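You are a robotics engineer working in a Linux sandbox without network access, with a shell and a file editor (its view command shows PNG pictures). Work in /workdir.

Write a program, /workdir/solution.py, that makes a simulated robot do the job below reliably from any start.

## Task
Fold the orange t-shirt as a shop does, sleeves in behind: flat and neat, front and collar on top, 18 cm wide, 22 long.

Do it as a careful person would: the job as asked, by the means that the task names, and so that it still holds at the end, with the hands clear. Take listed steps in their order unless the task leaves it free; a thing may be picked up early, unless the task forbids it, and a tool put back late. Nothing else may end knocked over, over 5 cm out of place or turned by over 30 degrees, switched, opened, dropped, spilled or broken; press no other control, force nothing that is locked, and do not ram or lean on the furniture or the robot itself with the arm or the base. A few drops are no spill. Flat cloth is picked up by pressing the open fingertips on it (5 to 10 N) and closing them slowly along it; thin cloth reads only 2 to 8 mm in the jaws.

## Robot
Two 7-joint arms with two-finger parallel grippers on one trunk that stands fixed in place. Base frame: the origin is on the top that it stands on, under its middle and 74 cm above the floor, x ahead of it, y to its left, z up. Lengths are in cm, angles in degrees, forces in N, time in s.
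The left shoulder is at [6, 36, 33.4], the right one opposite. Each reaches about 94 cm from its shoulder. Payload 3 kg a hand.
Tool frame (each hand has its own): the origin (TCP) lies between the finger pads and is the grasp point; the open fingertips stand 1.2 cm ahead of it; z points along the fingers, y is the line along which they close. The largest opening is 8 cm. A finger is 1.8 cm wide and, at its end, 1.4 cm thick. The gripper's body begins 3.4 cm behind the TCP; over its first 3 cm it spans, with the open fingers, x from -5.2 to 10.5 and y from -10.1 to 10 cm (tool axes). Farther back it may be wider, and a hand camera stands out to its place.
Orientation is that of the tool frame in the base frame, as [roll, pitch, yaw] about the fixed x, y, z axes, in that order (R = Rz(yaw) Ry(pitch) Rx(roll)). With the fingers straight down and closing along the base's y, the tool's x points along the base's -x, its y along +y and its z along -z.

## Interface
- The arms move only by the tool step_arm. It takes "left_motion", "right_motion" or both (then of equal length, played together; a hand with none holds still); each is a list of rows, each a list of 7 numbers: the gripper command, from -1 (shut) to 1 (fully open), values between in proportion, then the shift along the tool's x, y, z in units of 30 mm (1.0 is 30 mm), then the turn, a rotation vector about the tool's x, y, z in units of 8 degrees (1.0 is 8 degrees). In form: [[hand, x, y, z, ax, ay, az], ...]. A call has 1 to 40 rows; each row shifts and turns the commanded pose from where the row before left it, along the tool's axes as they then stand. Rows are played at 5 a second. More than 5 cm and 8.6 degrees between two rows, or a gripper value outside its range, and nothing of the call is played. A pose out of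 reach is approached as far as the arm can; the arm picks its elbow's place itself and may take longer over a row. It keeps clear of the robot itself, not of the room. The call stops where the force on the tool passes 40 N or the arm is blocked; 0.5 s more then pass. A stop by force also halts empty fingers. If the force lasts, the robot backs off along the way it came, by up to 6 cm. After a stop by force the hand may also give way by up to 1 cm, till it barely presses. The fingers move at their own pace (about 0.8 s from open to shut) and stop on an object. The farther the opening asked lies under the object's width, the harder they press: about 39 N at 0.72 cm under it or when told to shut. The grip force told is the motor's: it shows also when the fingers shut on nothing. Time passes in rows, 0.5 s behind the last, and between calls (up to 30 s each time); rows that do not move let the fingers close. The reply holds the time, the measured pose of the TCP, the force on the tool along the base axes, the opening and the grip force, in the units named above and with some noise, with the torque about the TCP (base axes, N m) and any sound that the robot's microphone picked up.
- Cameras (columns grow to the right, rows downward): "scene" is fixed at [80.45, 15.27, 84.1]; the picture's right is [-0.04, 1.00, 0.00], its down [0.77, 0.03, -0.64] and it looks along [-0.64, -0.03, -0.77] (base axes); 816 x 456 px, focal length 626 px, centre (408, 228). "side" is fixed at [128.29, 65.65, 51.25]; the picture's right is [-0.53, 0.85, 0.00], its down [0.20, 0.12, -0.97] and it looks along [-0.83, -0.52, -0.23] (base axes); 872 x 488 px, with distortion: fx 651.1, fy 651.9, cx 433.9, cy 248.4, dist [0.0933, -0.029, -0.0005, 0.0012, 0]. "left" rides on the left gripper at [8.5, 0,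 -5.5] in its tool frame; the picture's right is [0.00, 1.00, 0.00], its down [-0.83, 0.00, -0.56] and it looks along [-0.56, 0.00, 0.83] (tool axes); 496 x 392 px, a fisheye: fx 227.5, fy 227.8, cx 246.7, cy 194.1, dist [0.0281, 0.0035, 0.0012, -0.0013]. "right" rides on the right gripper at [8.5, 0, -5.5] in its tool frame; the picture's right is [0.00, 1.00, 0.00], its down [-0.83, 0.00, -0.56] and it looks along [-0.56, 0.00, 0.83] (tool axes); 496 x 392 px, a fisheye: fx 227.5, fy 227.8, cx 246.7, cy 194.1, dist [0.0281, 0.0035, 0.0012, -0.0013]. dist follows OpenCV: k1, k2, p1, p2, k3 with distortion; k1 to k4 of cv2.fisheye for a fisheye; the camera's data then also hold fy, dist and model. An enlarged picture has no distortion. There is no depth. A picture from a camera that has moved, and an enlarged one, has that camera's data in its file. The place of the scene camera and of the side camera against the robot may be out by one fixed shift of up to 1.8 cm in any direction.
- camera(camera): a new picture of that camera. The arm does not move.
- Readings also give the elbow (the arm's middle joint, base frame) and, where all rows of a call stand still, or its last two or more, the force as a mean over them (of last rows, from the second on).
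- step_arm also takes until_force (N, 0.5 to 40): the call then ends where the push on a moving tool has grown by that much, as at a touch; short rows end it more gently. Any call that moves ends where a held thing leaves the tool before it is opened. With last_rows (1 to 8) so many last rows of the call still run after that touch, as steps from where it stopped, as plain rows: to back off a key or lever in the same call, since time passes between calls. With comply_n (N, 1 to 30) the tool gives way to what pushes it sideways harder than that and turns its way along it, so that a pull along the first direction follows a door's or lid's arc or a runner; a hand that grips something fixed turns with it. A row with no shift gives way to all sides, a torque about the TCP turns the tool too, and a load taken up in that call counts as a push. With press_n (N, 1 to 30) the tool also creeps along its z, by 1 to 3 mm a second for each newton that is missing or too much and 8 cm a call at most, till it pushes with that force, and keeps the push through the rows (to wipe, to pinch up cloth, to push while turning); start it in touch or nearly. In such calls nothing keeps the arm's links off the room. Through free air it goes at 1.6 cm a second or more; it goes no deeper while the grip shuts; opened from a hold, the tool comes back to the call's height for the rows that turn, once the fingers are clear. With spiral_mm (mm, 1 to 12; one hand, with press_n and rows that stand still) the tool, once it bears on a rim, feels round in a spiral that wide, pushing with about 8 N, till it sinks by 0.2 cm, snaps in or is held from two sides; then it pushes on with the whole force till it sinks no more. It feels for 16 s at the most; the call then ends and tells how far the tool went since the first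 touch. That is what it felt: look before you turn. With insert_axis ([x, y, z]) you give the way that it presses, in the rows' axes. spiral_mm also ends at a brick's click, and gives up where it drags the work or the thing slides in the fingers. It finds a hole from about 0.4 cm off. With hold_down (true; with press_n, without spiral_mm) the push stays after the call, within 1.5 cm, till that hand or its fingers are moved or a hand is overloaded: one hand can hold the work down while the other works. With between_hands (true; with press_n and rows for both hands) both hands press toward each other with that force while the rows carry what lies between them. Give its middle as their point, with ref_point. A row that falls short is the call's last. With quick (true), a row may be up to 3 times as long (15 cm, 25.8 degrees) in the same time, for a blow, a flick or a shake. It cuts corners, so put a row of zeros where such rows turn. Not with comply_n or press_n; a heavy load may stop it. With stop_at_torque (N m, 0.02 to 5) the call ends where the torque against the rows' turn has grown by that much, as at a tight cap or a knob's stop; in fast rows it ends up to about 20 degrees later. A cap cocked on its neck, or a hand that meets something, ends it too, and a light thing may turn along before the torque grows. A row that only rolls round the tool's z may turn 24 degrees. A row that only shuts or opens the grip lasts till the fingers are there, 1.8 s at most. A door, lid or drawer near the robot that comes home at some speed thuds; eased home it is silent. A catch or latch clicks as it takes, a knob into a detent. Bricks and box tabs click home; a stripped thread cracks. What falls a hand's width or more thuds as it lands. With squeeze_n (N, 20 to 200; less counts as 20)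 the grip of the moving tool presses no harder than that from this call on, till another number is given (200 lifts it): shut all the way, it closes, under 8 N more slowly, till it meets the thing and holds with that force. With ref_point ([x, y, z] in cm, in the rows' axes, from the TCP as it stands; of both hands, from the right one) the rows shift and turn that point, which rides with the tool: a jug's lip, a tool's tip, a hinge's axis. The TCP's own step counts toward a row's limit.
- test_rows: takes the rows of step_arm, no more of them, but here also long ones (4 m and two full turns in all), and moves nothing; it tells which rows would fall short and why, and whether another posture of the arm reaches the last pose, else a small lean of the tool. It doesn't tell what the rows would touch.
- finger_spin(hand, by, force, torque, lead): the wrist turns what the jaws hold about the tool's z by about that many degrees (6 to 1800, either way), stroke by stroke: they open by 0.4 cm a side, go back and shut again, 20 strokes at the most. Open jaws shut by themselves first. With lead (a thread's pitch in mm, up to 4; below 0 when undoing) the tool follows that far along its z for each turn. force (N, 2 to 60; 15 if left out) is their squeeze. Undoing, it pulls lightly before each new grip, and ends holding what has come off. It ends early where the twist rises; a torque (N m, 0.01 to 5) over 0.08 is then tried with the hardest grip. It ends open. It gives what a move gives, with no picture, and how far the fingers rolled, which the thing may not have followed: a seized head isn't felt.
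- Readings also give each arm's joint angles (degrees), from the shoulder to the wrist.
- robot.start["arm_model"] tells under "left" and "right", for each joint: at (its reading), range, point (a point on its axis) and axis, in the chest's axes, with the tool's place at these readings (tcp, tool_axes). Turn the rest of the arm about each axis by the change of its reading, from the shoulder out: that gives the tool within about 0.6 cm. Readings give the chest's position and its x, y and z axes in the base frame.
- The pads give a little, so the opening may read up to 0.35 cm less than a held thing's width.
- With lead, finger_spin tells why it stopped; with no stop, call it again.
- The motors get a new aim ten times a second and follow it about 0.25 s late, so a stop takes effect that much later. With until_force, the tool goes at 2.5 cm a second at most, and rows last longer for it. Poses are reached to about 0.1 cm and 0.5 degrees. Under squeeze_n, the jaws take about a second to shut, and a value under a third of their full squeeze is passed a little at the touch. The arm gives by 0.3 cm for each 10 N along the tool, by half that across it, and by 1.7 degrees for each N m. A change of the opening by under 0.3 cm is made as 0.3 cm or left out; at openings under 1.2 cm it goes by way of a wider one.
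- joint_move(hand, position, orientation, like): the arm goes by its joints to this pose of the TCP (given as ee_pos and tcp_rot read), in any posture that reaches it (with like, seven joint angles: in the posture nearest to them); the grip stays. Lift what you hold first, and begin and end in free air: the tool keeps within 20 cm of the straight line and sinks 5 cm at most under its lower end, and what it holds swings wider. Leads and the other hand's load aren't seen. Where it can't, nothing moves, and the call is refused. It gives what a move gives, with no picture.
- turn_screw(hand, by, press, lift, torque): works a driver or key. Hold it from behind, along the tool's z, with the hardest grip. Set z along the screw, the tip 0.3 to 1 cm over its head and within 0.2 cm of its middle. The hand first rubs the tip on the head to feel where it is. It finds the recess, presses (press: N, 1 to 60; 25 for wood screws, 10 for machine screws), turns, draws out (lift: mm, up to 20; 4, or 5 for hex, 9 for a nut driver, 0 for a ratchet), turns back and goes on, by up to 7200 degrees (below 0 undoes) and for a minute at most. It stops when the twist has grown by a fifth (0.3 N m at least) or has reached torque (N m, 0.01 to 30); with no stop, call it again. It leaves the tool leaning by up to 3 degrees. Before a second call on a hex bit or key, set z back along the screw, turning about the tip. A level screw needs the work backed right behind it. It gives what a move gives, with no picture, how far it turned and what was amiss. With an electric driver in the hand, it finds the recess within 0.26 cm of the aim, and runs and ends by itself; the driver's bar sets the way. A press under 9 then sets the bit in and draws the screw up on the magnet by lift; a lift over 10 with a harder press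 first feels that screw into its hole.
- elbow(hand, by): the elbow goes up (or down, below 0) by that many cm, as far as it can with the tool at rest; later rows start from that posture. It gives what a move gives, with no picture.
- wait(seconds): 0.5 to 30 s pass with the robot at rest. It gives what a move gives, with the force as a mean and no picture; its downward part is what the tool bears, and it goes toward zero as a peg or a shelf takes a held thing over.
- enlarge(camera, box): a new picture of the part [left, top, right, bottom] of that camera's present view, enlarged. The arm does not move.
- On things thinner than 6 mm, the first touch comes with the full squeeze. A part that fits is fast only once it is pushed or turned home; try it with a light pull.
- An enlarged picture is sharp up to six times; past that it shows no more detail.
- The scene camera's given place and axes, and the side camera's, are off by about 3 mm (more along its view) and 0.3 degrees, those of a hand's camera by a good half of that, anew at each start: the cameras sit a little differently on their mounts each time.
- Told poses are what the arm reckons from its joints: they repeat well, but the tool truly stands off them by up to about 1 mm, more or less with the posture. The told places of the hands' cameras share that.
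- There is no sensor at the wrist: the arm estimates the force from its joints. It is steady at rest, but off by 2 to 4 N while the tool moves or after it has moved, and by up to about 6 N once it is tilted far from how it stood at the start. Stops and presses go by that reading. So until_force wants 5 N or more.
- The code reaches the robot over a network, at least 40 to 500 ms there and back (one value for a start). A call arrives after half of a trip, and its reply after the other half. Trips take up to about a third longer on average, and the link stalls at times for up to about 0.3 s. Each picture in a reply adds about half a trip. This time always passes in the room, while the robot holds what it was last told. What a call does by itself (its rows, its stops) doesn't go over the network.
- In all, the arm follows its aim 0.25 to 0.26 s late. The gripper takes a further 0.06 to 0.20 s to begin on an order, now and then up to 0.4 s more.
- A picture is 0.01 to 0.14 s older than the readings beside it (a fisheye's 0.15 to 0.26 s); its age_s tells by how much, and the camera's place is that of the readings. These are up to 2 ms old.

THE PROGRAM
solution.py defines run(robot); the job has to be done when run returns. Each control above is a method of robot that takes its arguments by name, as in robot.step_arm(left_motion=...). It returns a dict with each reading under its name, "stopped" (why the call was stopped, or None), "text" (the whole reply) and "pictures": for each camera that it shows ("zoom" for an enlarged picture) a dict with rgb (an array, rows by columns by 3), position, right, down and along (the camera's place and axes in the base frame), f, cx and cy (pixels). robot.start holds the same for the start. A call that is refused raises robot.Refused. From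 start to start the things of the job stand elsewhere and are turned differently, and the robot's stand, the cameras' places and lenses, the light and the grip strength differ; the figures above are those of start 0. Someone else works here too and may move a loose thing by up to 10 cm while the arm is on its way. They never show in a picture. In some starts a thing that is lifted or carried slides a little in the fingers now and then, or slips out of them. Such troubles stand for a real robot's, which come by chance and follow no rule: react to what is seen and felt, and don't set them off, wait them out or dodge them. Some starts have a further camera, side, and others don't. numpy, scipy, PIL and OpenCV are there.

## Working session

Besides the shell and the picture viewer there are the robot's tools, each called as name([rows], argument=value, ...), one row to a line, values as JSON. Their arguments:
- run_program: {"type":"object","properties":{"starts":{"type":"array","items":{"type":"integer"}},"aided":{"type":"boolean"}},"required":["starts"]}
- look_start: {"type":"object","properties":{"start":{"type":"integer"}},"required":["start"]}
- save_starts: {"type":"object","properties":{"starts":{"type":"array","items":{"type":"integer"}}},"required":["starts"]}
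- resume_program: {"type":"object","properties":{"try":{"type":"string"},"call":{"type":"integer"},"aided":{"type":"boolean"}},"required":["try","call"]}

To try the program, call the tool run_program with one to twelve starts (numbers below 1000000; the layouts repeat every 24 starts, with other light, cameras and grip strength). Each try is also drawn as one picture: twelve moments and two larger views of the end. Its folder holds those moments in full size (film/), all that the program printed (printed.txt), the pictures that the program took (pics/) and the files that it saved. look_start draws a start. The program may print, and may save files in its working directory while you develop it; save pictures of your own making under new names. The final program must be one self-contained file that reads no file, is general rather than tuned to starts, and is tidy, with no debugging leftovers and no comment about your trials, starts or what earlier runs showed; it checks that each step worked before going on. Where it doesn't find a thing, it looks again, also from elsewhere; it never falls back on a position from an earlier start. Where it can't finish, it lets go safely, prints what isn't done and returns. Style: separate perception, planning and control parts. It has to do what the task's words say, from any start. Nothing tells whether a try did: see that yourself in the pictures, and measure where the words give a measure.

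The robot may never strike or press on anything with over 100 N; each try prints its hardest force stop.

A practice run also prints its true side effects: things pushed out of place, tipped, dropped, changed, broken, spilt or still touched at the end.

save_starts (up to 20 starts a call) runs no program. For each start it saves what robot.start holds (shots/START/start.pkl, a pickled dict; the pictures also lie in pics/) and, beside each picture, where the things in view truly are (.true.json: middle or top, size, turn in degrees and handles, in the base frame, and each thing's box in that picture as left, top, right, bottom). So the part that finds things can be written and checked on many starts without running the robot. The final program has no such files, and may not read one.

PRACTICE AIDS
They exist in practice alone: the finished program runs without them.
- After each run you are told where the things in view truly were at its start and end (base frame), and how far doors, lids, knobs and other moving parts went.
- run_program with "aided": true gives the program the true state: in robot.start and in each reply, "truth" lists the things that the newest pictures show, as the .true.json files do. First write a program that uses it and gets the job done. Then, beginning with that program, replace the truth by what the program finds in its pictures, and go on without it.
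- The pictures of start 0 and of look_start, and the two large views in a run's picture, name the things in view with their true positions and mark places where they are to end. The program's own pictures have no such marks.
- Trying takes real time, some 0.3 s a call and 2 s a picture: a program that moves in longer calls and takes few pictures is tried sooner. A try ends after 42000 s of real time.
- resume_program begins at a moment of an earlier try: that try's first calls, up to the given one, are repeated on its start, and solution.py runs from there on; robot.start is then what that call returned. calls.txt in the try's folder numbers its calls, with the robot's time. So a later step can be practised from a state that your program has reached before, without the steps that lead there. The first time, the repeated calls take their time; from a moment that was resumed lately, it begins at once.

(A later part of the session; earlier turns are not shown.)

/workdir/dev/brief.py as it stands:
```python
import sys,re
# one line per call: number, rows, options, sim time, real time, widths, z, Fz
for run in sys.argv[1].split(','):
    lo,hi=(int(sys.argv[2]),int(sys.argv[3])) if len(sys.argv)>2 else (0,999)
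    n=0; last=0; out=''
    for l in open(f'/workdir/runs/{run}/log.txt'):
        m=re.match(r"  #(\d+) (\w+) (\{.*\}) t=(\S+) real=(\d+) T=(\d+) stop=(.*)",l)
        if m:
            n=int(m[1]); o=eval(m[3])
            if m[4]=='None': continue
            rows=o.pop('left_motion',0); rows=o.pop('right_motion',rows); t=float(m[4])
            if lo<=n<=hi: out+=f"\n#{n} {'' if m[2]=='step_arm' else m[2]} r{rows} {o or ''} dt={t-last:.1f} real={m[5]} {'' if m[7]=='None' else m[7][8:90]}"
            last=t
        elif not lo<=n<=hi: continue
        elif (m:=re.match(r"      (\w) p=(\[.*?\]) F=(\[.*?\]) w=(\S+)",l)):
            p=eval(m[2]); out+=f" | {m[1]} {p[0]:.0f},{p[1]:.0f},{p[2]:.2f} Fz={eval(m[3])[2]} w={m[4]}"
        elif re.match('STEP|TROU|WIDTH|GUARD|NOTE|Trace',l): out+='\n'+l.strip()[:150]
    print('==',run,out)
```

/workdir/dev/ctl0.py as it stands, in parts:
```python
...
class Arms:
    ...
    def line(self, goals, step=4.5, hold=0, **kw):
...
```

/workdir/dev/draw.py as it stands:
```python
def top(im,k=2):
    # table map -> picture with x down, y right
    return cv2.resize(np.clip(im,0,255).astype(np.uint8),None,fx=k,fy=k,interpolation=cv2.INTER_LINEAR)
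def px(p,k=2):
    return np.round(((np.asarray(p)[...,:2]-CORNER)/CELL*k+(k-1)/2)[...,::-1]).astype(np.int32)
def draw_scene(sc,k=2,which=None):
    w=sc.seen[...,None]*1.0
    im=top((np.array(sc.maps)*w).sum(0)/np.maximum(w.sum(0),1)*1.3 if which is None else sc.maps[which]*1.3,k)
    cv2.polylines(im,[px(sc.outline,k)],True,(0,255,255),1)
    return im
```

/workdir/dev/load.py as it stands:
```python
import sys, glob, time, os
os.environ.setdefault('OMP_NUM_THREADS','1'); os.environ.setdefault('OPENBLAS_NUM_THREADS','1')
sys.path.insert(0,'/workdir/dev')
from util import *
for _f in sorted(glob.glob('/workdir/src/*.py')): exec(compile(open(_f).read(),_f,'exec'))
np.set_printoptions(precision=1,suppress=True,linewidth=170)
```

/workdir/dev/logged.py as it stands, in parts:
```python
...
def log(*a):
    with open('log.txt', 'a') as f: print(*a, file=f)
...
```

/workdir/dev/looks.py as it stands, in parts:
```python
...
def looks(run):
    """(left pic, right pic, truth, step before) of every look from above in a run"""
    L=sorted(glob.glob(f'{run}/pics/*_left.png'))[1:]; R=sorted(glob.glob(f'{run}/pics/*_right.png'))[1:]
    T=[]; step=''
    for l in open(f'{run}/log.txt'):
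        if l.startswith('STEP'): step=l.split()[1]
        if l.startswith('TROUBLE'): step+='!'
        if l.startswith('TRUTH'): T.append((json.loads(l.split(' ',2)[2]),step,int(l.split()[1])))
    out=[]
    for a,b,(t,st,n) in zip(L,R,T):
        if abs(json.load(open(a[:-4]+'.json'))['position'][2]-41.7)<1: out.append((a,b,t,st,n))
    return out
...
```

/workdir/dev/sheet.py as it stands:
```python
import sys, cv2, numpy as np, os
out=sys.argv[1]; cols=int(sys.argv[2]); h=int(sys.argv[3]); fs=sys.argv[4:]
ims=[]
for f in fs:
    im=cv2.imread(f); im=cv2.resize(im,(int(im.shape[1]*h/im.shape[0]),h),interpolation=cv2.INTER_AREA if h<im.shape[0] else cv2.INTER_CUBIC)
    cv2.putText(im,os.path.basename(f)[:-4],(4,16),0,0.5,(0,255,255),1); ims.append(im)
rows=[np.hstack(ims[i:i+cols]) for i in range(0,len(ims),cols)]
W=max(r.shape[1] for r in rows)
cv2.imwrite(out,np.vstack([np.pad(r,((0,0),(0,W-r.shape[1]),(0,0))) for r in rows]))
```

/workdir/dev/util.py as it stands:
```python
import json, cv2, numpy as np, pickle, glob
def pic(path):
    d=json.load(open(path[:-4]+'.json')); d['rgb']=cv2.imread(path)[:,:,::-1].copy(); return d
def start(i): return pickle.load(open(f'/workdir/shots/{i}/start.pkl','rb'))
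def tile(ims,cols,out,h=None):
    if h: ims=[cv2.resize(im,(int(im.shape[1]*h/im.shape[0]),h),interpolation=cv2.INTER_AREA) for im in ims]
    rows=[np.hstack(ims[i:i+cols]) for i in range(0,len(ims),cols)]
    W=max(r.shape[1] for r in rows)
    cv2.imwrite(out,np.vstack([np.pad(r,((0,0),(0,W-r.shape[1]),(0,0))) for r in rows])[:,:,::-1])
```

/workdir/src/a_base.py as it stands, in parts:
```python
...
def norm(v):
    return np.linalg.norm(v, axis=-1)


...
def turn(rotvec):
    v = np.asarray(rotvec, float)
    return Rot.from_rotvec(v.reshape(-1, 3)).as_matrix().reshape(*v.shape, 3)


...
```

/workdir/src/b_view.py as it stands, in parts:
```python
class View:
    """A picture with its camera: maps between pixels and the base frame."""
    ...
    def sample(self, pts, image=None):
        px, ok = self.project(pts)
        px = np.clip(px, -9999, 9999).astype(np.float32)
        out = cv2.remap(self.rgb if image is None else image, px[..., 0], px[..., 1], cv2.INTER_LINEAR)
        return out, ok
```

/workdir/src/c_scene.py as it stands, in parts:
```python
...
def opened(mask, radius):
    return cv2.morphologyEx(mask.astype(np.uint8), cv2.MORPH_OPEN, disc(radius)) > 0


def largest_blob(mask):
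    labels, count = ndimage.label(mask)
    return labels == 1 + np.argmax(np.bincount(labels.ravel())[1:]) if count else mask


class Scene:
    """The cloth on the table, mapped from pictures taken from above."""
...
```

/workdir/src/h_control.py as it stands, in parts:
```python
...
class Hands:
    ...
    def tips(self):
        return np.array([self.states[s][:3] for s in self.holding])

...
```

```bash
cd /workdir; cat > tmp/d1.py <<'E'
__name__='x'
exec(open('/workdir/dev/looks.py').read())
for run in sorted(glob.glob('runs/007_*')):
    for l in open(run+'/log.txt'):
        if l.startswith('TRUTH'):
            t=json.loads(l.split(' ',2)[2]); P=dict(zip('12ABN',np.array(t['own_corners']+[t['neck']])))
            if t['lies_open']>0.5 or t['top_z']>20: print(run[9:],l.split()[1],t['lies_open'],t['top_z'],' '.join(f'{a}{b}={norm(P[a]-P[b]):.1f}' for a,b in itertools.combinations('12ABN',2)), 'z',[p[2] for p in P.values()] if t['top_z']>20 else '')
E
python3 tmp/d1.py | sed 's/np.float64//g'; R=runs/007_start11/pics; python3 dev/sheet.py tmp/s.jpg 3 400 $R/043_left.png $R/044_right.png $R/045_scene.png $R/084_left.png $R/085_right.png $R/086_scene.png $R/055_zoom.png $R/075_zoom.png runs/007_start17/pics/04*_zoom.png
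```

```text
start0 23 0.17 47.3 12=3.8 1A=32.6 1B=29.6 1N=44.8 2A=29.0 2B=26.2 2N=41.0 AB=8.5 AN=17.0 BN=23.7 z [(44.1), (43.8), (35.5), (29.8), (43.9)]
start10 23 0.17 46.6 12=30.6 1A=52.3 1B=24.6 1N=28.3 2A=31.1 2B=38.2 2N=23.3 AB=43.0 AN=25.9 BN=18.7 z [(18.3), (16.7), (43.8), (42.7), (37.5)]
start10 31 0.65 2.4 12=32.7 1A=43.8 1B=27.3 1N=28.4 2A=27.1 2B=39.3 2N=23.7 AB=32.7 AN=18.7 BN=17.5 z 
start11 34 0.18 48.1 12=26.5 1A=49.5 1B=30.1 1N=44.4 2A=31.5 2B=12.9 2N=18.6 AB=41.5 AN=22.0 BN=24.6 z [(43.2), (30.7), (47.8), (19.8), (27.6)]
start11 42 0.54 6.0 12=21.5 1A=45.0 1B=25.7 1N=40.1 2A=28.1 2B=14.0 2N=18.8 AB=39.5 AN=18.5 BN=25.2 z 
start11 51 0.13 48.5 12=28.7 1A=51.0 1B=31.7 1N=27.4 2A=31.6 2B=48.6 2N=24.4 AB=51.6 AN=26.2 BN=27.8 z [(15.4), (17.9), (47.5), (44.7), (38.2)]
start11 59 0.69 3.2 12=30.1 1A=44.6 1B=30.2 1N=24.3 2A=24.8 2B=48.7 2N=24.8 AB=47.5 AN=23.6 BN=25.7 z 
start11 68 0.14 45.3 12=30.0 1A=43.9 1B=31.1 1N=39.5 2A=30.1 2B=44.1 2N=39.2 AB=33.2 AN=17.9 BN=17.4 z [(42.6), (43.0), (13.0), (11.5), (6.5)]
start13 23 0.19 48.5 12=6.8 1A=38.7 1B=32.1 1N=37.0 2A=33.8 2B=26.2 2N=33.6 AB=12.0 AN=11.7 BN=20.7 z [(42.1), (37.0), (35.3), (28.0), (46.5)]
start13 41 0.21 45.6 12=9.3 1A=48.0 1B=33.1 1N=42.2 2A=38.9 2B=24.0 2N=32.9 AB=20.1 AN=14.5 BN=10.7 z [(44.6), (42.7), (43.4), (32.8), (32.4)]
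start17 22 0.14 47.5 12=28.6 1A=23.3 1B=28.5 1N=39.1 2A=34.1 2B=46.3 2N=43.8 AB=13.7 AN=16.7 BN=20.1 z [(19.4), (44.8), (32.6), (23.6), (43.5)]
start17 32 0.6 5.5 12=30.2 1A=23.3 1B=29.4 1N=37.9 2A=29.9 2B=43.3 2N=36.0 AB=13.5 AN=14.8 BN=19.6 z 
start17 42 0.6 5.3 12=30.3 1A=23.2 1B=29.4 1N=37.9 2A=30.1 2B=43.7 2N=36.4 AB=13.7 AN=14.9 BN=19.6 z 
start17 52 0.61 5.2 12=30.4 1A=22.6 1B=28.1 1N=37.7 2A=30.4 2B=43.5 2N=37.6 AB=13.4 AN=15.2 BN=19.4 z 
start2 23 0.18 47.5 12=1.6 1A=32.2 1B=32.5 1N=42.4 2A=32.4 2B=33.0 2N=42.0 AB=8.0 AN=18.4 BN=23.1 z [(43.1), (44.6), (32.4), (26.2), (44.0)]
start4 22 0.18 46.9 12=26.6 1A=27.1 1B=29.4 1N=43.0 2A=24.5 2B=12.8 2N=35.9 AB=14.0 AN=17.0 BN=23.5 z [(43.9), (21.5), (41.0), (27.8), (42.4)]
start5 35 0.19 47.0 12=27.8 1A=34.8 1B=25.1 1N=17.9 2A=13.5 2B=41.4 2N=20.8 AB=40.0 AN=21.6 BN=21.3 z [(20.5), (28.0), (41.0), (42.6), (36.2)]
start5 64 0.19 46.1 12=27.8 1A=12.9 1B=36.0 1N=16.0 2A=29.0 2B=54.6 2N=42.5 AB=47.5 AN=24.7 BN=25.0 z [(27.4), (43.7), (18.8), (43.7), (24.9)]
start5 72 0.55 3.1 12=28.0 1A=10.4 1B=31.1 1N=14.6 2A=25.5 2B=47.4 2N=40.5 AB=41.3 AN=24.2 BN=21.0 z 
start6 23 0.15 47.0 12=13.4 1A=32.7 1B=32.0 1N=39.5 2A=33.9 2B=36.6 2N=37.5 AB=9.8 AN=13.7 BN=18.9 z [(23.6), (36.7), (32.3), (24.2), (42.8)]
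start6 33 0.53 3.9 12=11.2 1A=32.2 1B=33.2 1N=40.5 2A=35.0 2B=37.3 2N=38.2 AB=5.5 AN=17.9 BN=21.6 z 
```

View /workdir/tmp/s.jpg

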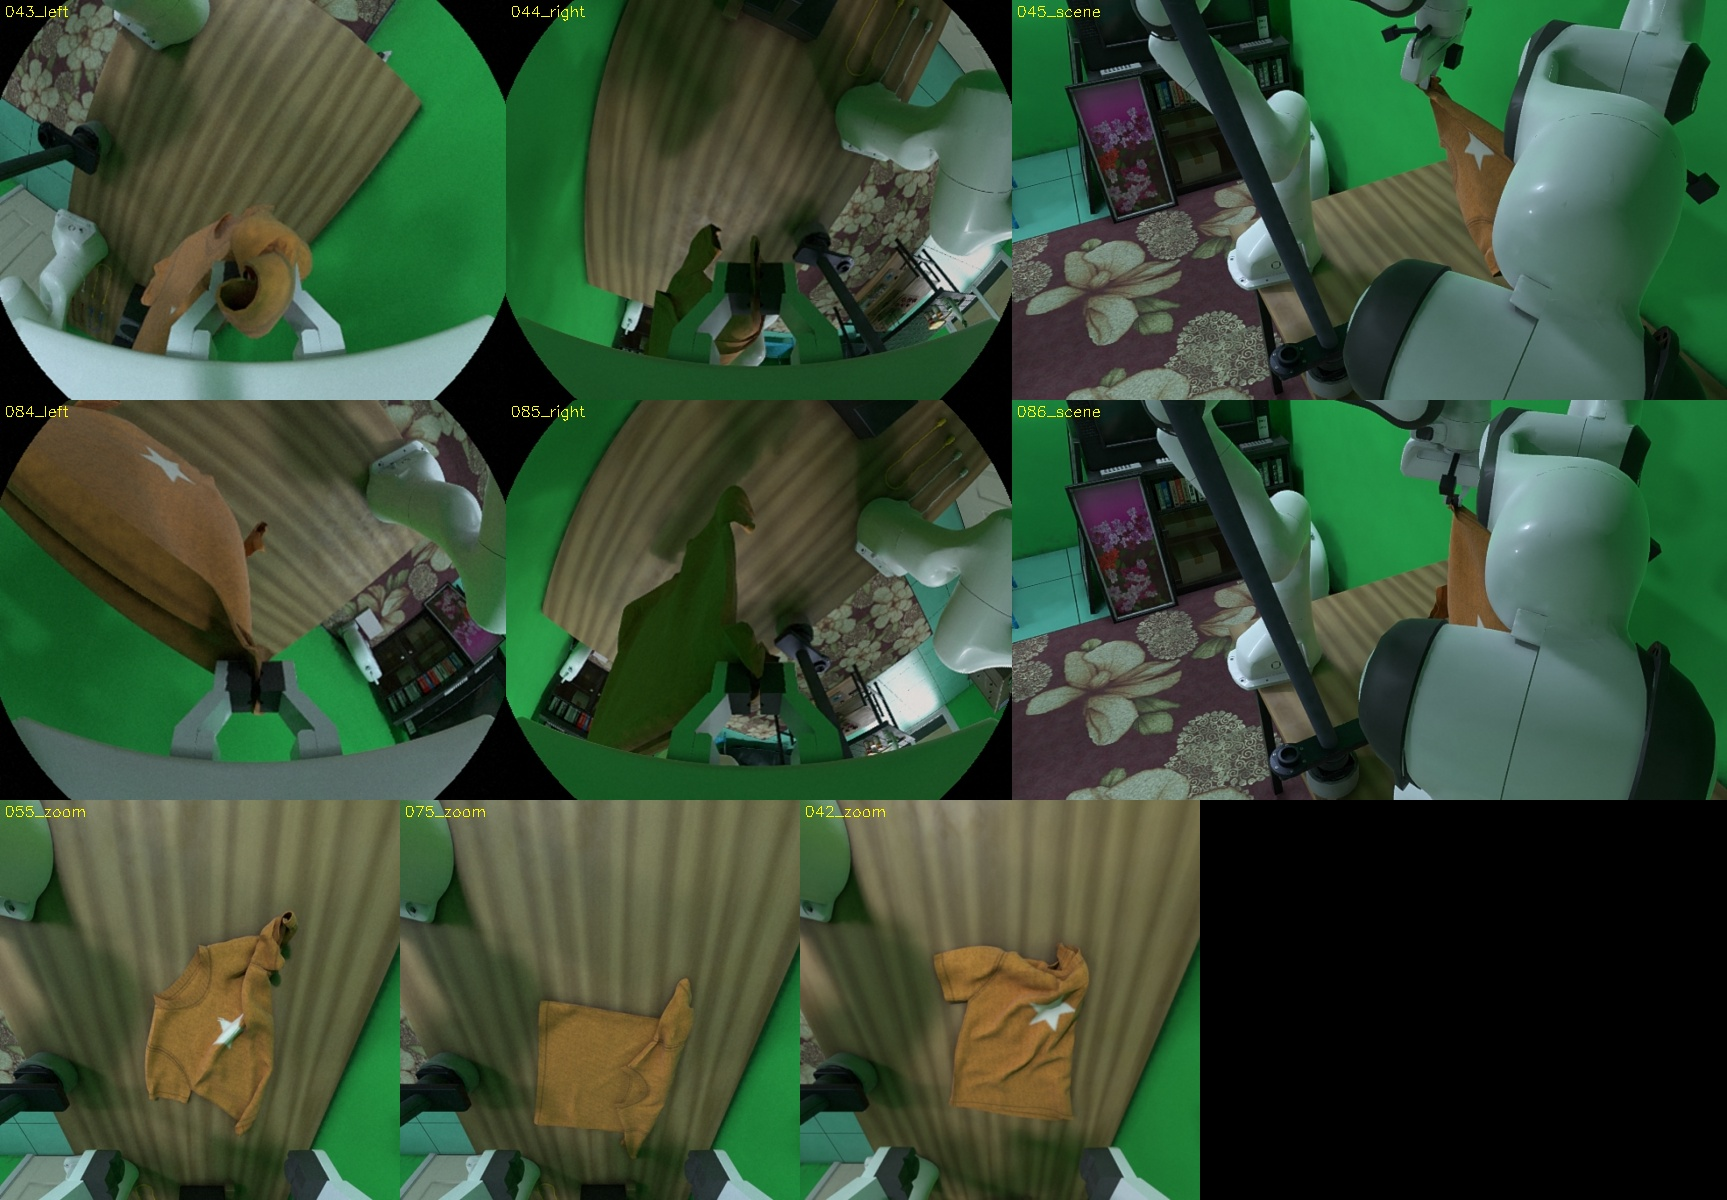

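```bash
cd /workdir
cat > dev/grips.py <<'E'
__name__='x'
exec(open('/workdir/dev/looks.py').read())
ims=[]
for run in sys.argv[1:]:
    for f in sorted(glob.glob(f'/workdir/runs/{run}/pics/*_left.png')+glob.glob(f'/workdir/runs/{run}/pics/*_right.png')):
        d=pic(f)
        if '000_' in f or abs(d['position'][2]-41.7)<1: continue
        im=cv2.resize(d['rgb'][190:370,157:337],(230,230)); im=np.clip(im*(150/np.percentile(im,90)),0,255).astype(np.uint8)
        cv2.putText(im,run[9:]+' '+os.path.basename(f)[:5],(2,16),0,.55,(255,255,0),2); ims.append(im)
tile(ims,6,'/workdir/tmp/s.jpg')
E
python3 dev/grips.py $(ls runs | grep 007)
```

```text
(no output)
```

View /workdir/tmp/s.jpg

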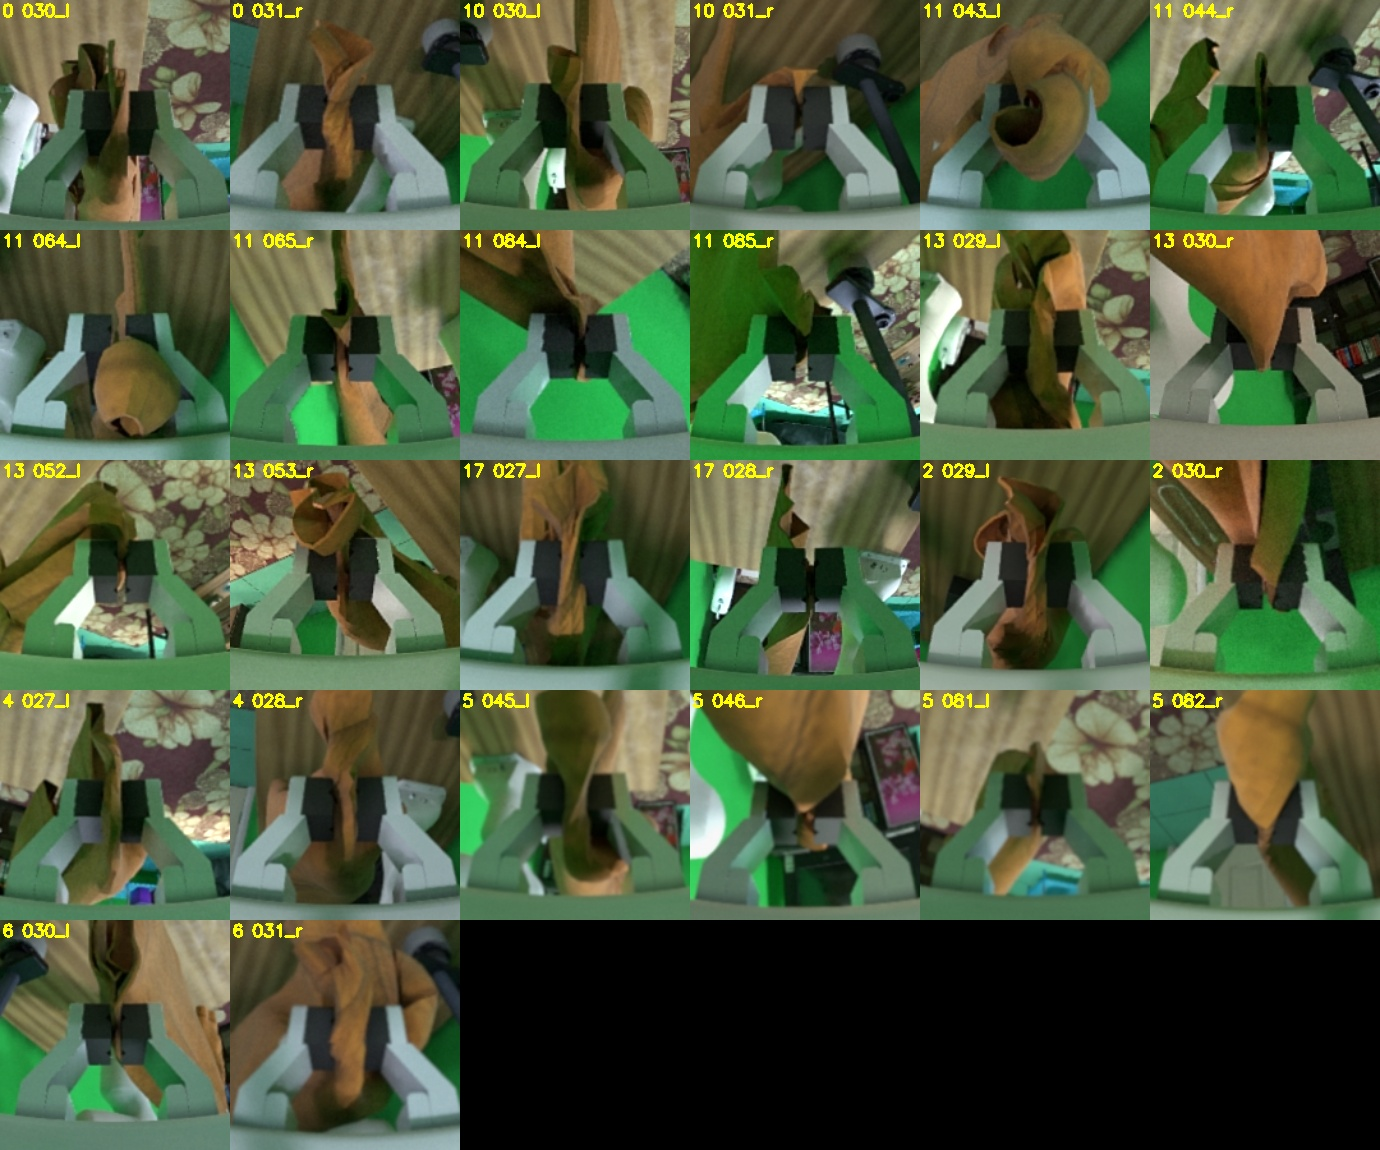

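```bash
cd /workdir; cat > tmp/h1.py <<'E'
__name__='x'
exec(open('/workdir/dev/looks.py').read())
def heapframe(t):
    P=np.array(t['own_corners']+[t['neck']])[:,:2]; Q=np.array([[20.6,6.0],[11.8,3.4],[9.0,0.4],[27.0,3.9],[16.3,-10.1]])
    a,b=Q-Q.mean(0),P-P.mean(0); ang=np.arctan2((a[:,0]*b[:,1]-a[:,1]*b[:,0]).sum(),(a*b).sum()); R=turn([0,0,ang])[:2,:2]
    return (lambda q:(q-Q.mean(0))@R.T+P.mean(0)),(lambda p:(p-P.mean(0))@R+Q.mean(0))
if len(sys.argv)>1:
  for run in sorted(glob.glob('runs/007_*')):
    t=looks(run)[0][2]; f,g=heapframe(t); txt=open(run+'/log.txt').read()
    pre=txt.split('STEP')[0]; p=np.array(eval(re.findall(r'reach \[array\((\[.*?\])\)',pre)[-1])); w=re.findall(r'w=(0\.\d+)',txt)[0]
    print(run,g(p),w)
  print(glob.glob('runs/00[3-6]*/pics/*zoom.png'))
E
python3 tmp/h1.py 1; python3 dev/sheet.py tmp/s.jpg 3 520 $(ls runs/003_start0/pics/*zoom.png | head -6)
```

```text
runs/007_start0 [16.1 -9.9] 0.74
runs/007_start1 [25.9  6.1] 0.32
runs/007_start10 [26.   5.9] 0.38
runs/007_start11 [26.2  5.4] 0.64
runs/007_start12 [26.1  3.4] 0.51
runs/007_start13 [16.3 -9.1] 0.73
runs/007_start17 [16.6 -8.7] 0.65
runs/007_start2 [16.6 -9.1] 0.5
runs/007_start3 [26.2  2.2] 0.46
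runs/007_start4 [16.  -9.6] 0.7
runs/007_start5 [26.5  3. ] 0.51
runs/007_start6 [15.8 -9.1] 0.71
['runs/005_start17/pics/024_zoom.png', 'runs/005_start17/pics/025_zoom.png', 'runs/005_start13/pics/024_zoom.png', 'runs/005_start13/pics/025_zoom.png', 'runs/005_start4/pics/044_zoom.png', 'runs/005_start4/pics/043_zoom.png', 'runs/004_start12/pics/013_zoom.png', 'runs/005_start19/pics/103_zoom.png', 'runs/005_start19/pics/102_zoom.png', 'runs/003_start0/pics/004_zoom.png', 'runs/003_start0/pics/003_zoom.png', 'runs/006_start0/pics/017_zoom.png', 'runs/006_start0/pics/015_zoom.png', 'runs/006_start22/pics/013_zoom.png', 'runs/006_start22/pics/015_zoom.png', 'runs/005_start22/pics/065_zoom.png', 'runs/005_start22/pics/066_zoom.png', 'runs/004_start4/pics/013_zoom.png', 'runs/005_start11/pics/042_zoom.png', 'runs/005_start11/pics/043_zoom.png', 'runs/004_start13/pics/013_zoom.png']
```

View /workdir/tmp/s.jpg

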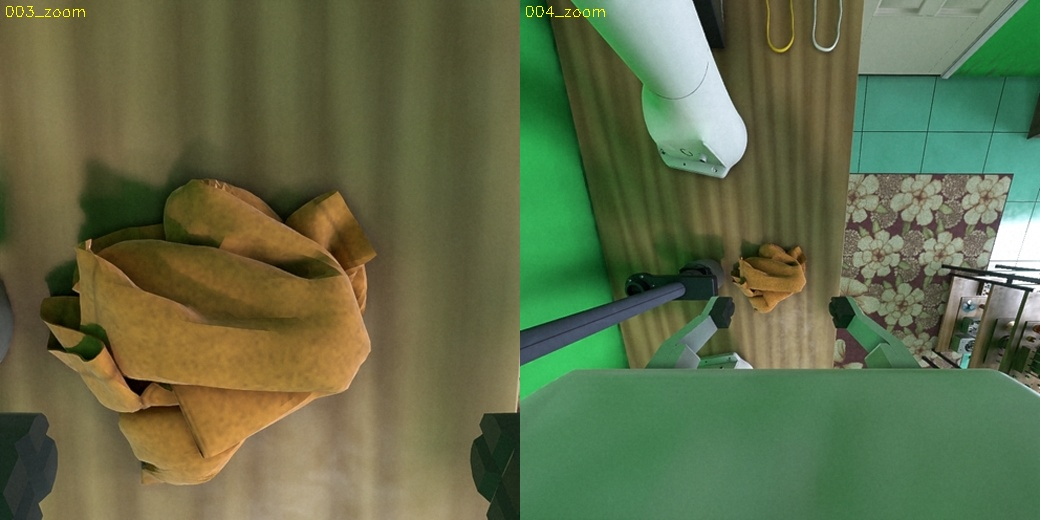

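```bash
cd /workdir; grep -h own_corners runs/005_start{4,11,13,19,22}/log.txt | sed "s/.*own_corners'://" | cut -c1-170; cat > tmp/h2.py <<'E'
exec(open('/workdir/dev/load.py').read())
ims=[]
for f in ['runs/006_start0/pics/017_zoom.png','runs/006_start0/pics/015_zoom.png','runs/006_start22/pics/013_zoom.png','runs/006_start22/pics/015_zoom.png','runs/005_start13/pics/024_zoom.png','runs/005_start4/pics/043_zoom.png','runs/005_start22/pics/065_zoom.png','runs/005_start11/pics/042_zoom.png']:
    im=pic(f)['rgb']; w=np.log((im[...,0]+4.)/(im[...,2]+4.)); m=largest_blob(opened((w>np.percentile(w,99.5)-.3)&(im[...,0]>im[...,1]*1.3),.5))
    r,c=np.nonzero(m); cy,cx=(r.min()+r.max())//2,(c.min()+c.max())//2; h=int(max(np.ptp(r),np.ptp(c))*.62)
    ims.append(cv2.resize(cv2.getRectSubPix(im,(2*h,2*h),(float(cx),float(cy))),(400,400),interpolation=cv2.INTER_CUBIC))
tile(ims,4,'tmp/s.jpg')
E
python3 tmp/h2.py
```

```text
 [[26.8, 15.1, 32.0], [30.7, 8.8, 29.9], [38.2, 13.3, 19.5], [34.9, 18.0, 47.8]], 'lies_open': 0.12, 'neck': [32.3, 18.8, 25.0]}
 [[29.2, 21.7, 31.3], [32.5, 17.6, 29.0], [38.7, 21.8, 19.4], [35.0, 25.1, 47.8]], 'lies_open': 0.11, 'neck': [32.6, 27.3, 25.1]}
 [[35.4, 9.0, 3.1], [39.5, 16.7, 19.3], [35.6, 17.0, 49.4], [27.4, 18.5, 5.2]], 'lies_open': 0.11, 'neck': [36.7, 19.8, 27.4]}
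 [[36.3, 17.4, 3.0], [39.3, 24.4, 19.3], [35.6, 24.0, 49.4], [27.6, 26.2, 5.3]], 'lies_open': 0.11, 'neck': [36.5, 27.4, 27.5]}
 [[27.2, 17.8, 31.1], [28.8, 10.3, 28.9], [39.9, 15.7, 19.4], [34.9, 17.6, 47.7]], 'lies_open': 0.13, 'neck': [31.6, 18.2, 24.0]}
 [[27.4, 25.3, 31.0], [28.9, 17.7, 28.8], [40.4, 23.7, 19.5], [34.9, 24.6, 47.7]], 'lies_open': 0.13, 'neck': [31.9, 25.7, 24.0]}
 [[28.4, 19.8, 30.4], [28.0, 10.2, 28.9], [39.5, 14.6, 19.9], [35.5, 18.1, 48.4]], 'lies_open': 0.13, 'neck': [32.5, 18.1, 24.7]}
 [[29.0, 27.4, 30.3], [27.7, 19.1, 28.4], [40.3, 22.3, 20.0], [35.5, 25.1, 48.3]], 'lies_open': 0.13, 'neck': [33.1, 25.7, 24.6]}
 [[29.4, 12.5, 0.2], [32.6, 22.9, 11.5], [35.7, 17.8, 40.6], [27.5, 22.9, 0.1]], 'lies_open': 0.12, 'neck': [37.5, 17.1, 19.2]}
 [[32.7, 17.0, 0.2], [31.4, 28.8, 11.4], [36.2, 24.8, 40.5], [27.1, 26.1, 0.1]], 'lies_open': 0.12, 'neck': [38.5, 25.1, 19.1]}
```

View /workdir/tmp/s.jpg

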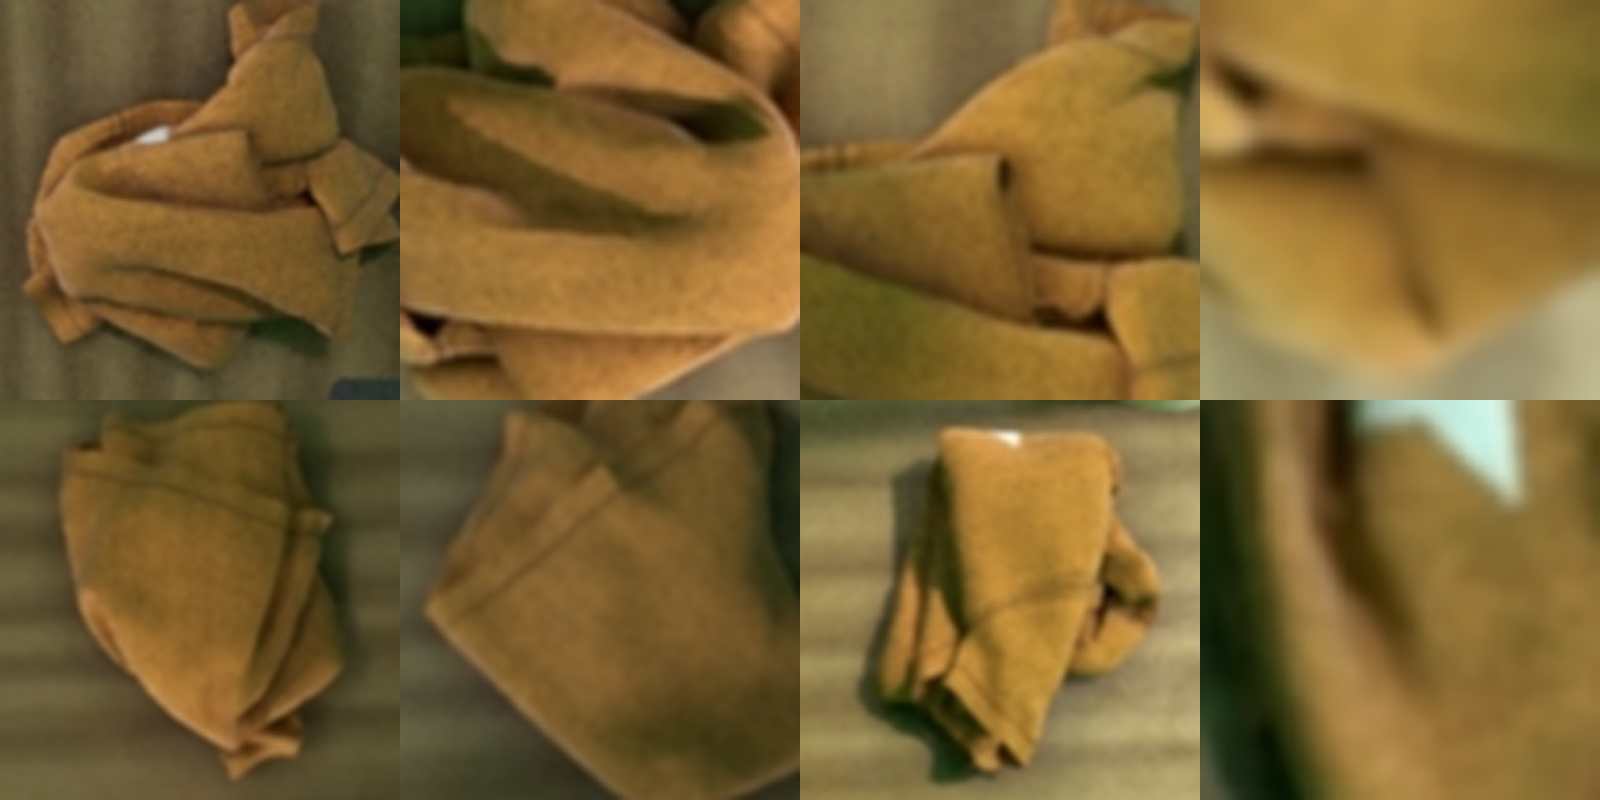

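```bash
cd /workdir; cat > tmp/h3.py <<'E'
import sys; sys.argv=sys.argv[:1]
exec(open('/workdir/tmp/h1.py').read())
G=np.stack(np.meshgrid(np.arange(3,34,.08),np.arange(-16,15,.08),indexing='ij'),-1); P=lambda q:((np.asarray(q)-[3,-16])/.08)[...,::-1].astype(np.int32)
ims=[]
for run in sorted(glob.glob('runs/007_*')):
    a,b,t,_,_=looks(run)[0]; f,g=heapframe(t); vs=[View(pic(a)),View(pic(b))]; sc=Scene(vs)
    v=max(vs,key=lambda v:g(v.pos[:2])[1]); im=np.clip(v.sample(np.dstack([f(G),np.full(G.shape[:2],.8)]))[0]*1.3,0,255).astype(np.uint8)
    cv2.polylines(im,[P(g(sc.outline))],True,(0,255,255),1)
    for i,(p,o) in enumerate(sc.tips()): cv2.line(im,P(g(p)),P(g(p+2*o)),(255,0,0),2); cv2.putText(im,str(i),P(g(p+3*o)),0,.6,(255,255,255),2)
    for q in [(15,-10.5),(27.3,6.5),(9,-1)]: cv2.circle(im,P(q),3,(0,0,255),-1)
    cv2.putText(im,run[9:],(3,16),0,.6,(255,255,0),2); ims.append(im)
tile(ims,4,'tmp/s.jpg')
E
python3 tmp/h3.py
```

```text
(no output)
```

View /workdir/tmp/s.jpg

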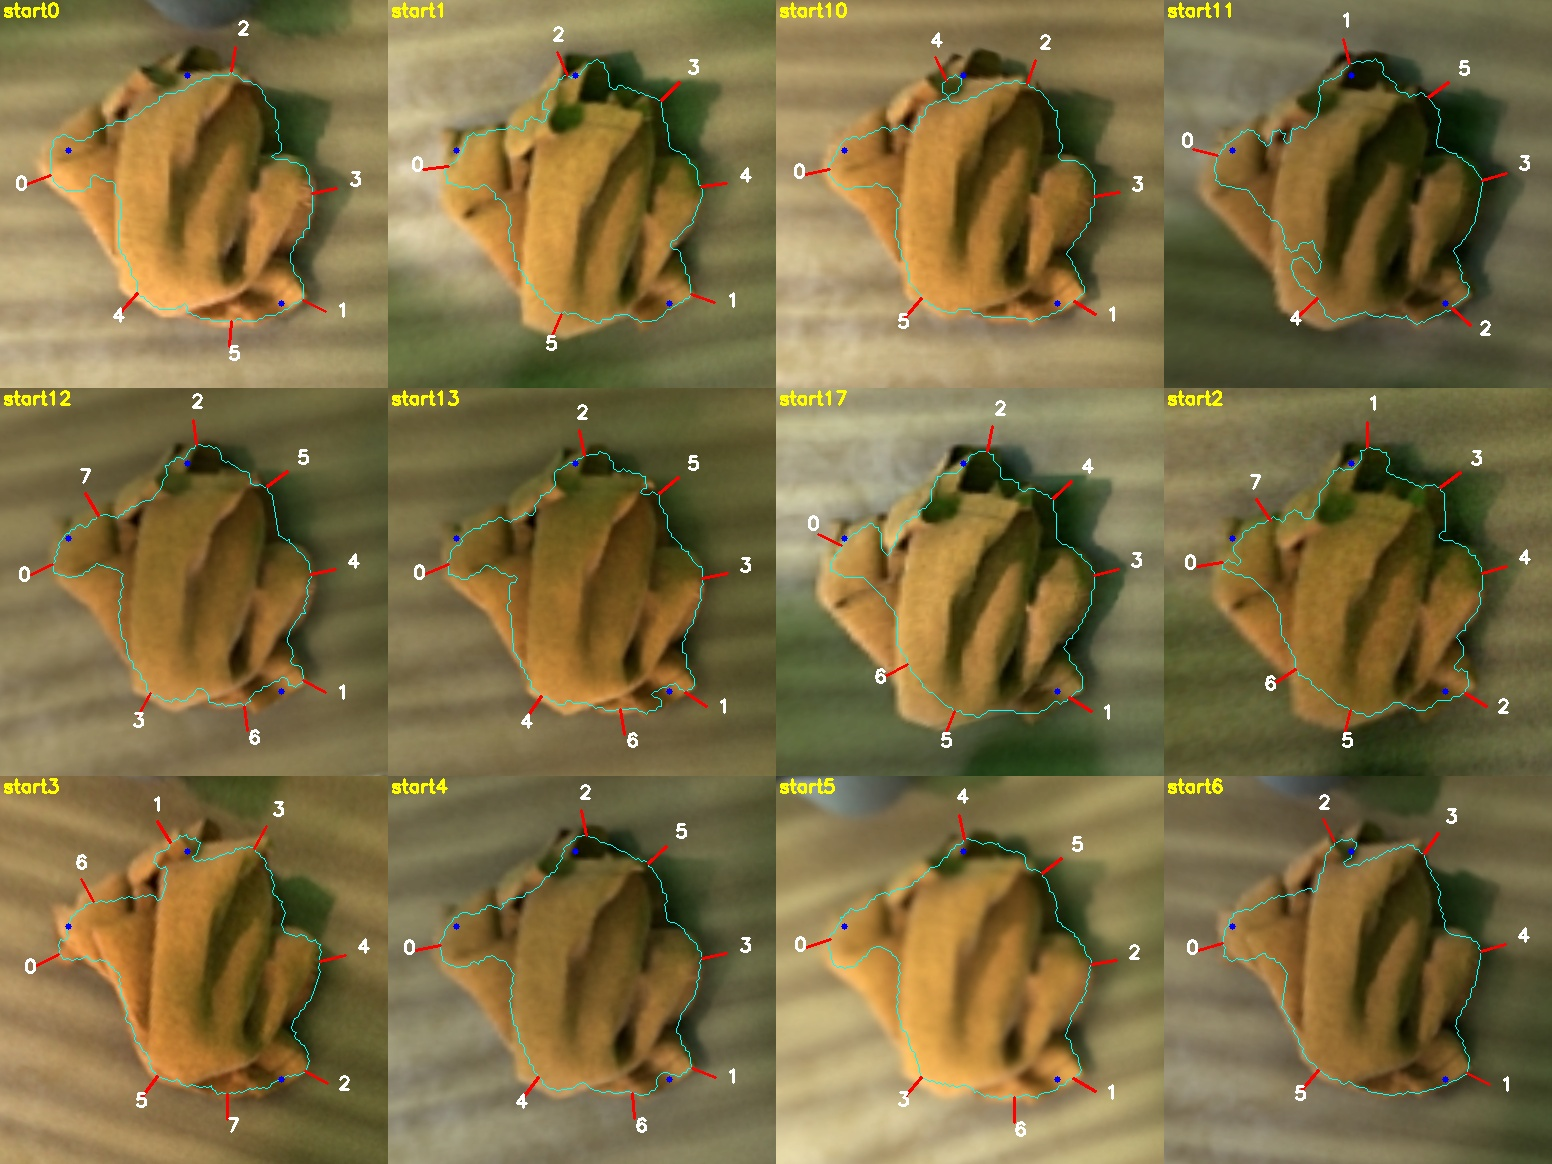

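```bash
cd /workdir; ls; wc -l src/*.py dev/*.py; cat build.sh
```

```text
__pycache__
build.sh
dev
pics
runs
shots
solution.py
src
start0
tmp
   63 src/a_base.py
   62 src/b_view.py
   74 src/c_scene.py
   48 src/e_arm.py
  150 src/f_motion.py
   59 src/g_strokes.py
  189 src/h_control.py
   18 dev/brief.py
   58 dev/cam.py
   58 dev/ctl0.py
   10 dev/draw.py
   15 dev/e1.py
   30 dev/e2.py
   27 dev/e3.py
   21 dev/e4.py
   10 dev/grips.py
   42 dev/kin.py
    6 dev/load.py
   31 dev/logged.py
   27 dev/looks.py
   58 dev/mock.py
    9 dev/sheet.py
    6 dev/sub.py
    9 dev/util.py
   20 dev/why.py
  186 dev/x1.py
 1286 total
#!/bin/sh
# build.sh [extra dev files]: joins src (and the dev files) into solution.py
cd /workdir; cat src/*.py "$@" > solution.py; python3 -m py_compile solution.py && wc -l solution.py
```

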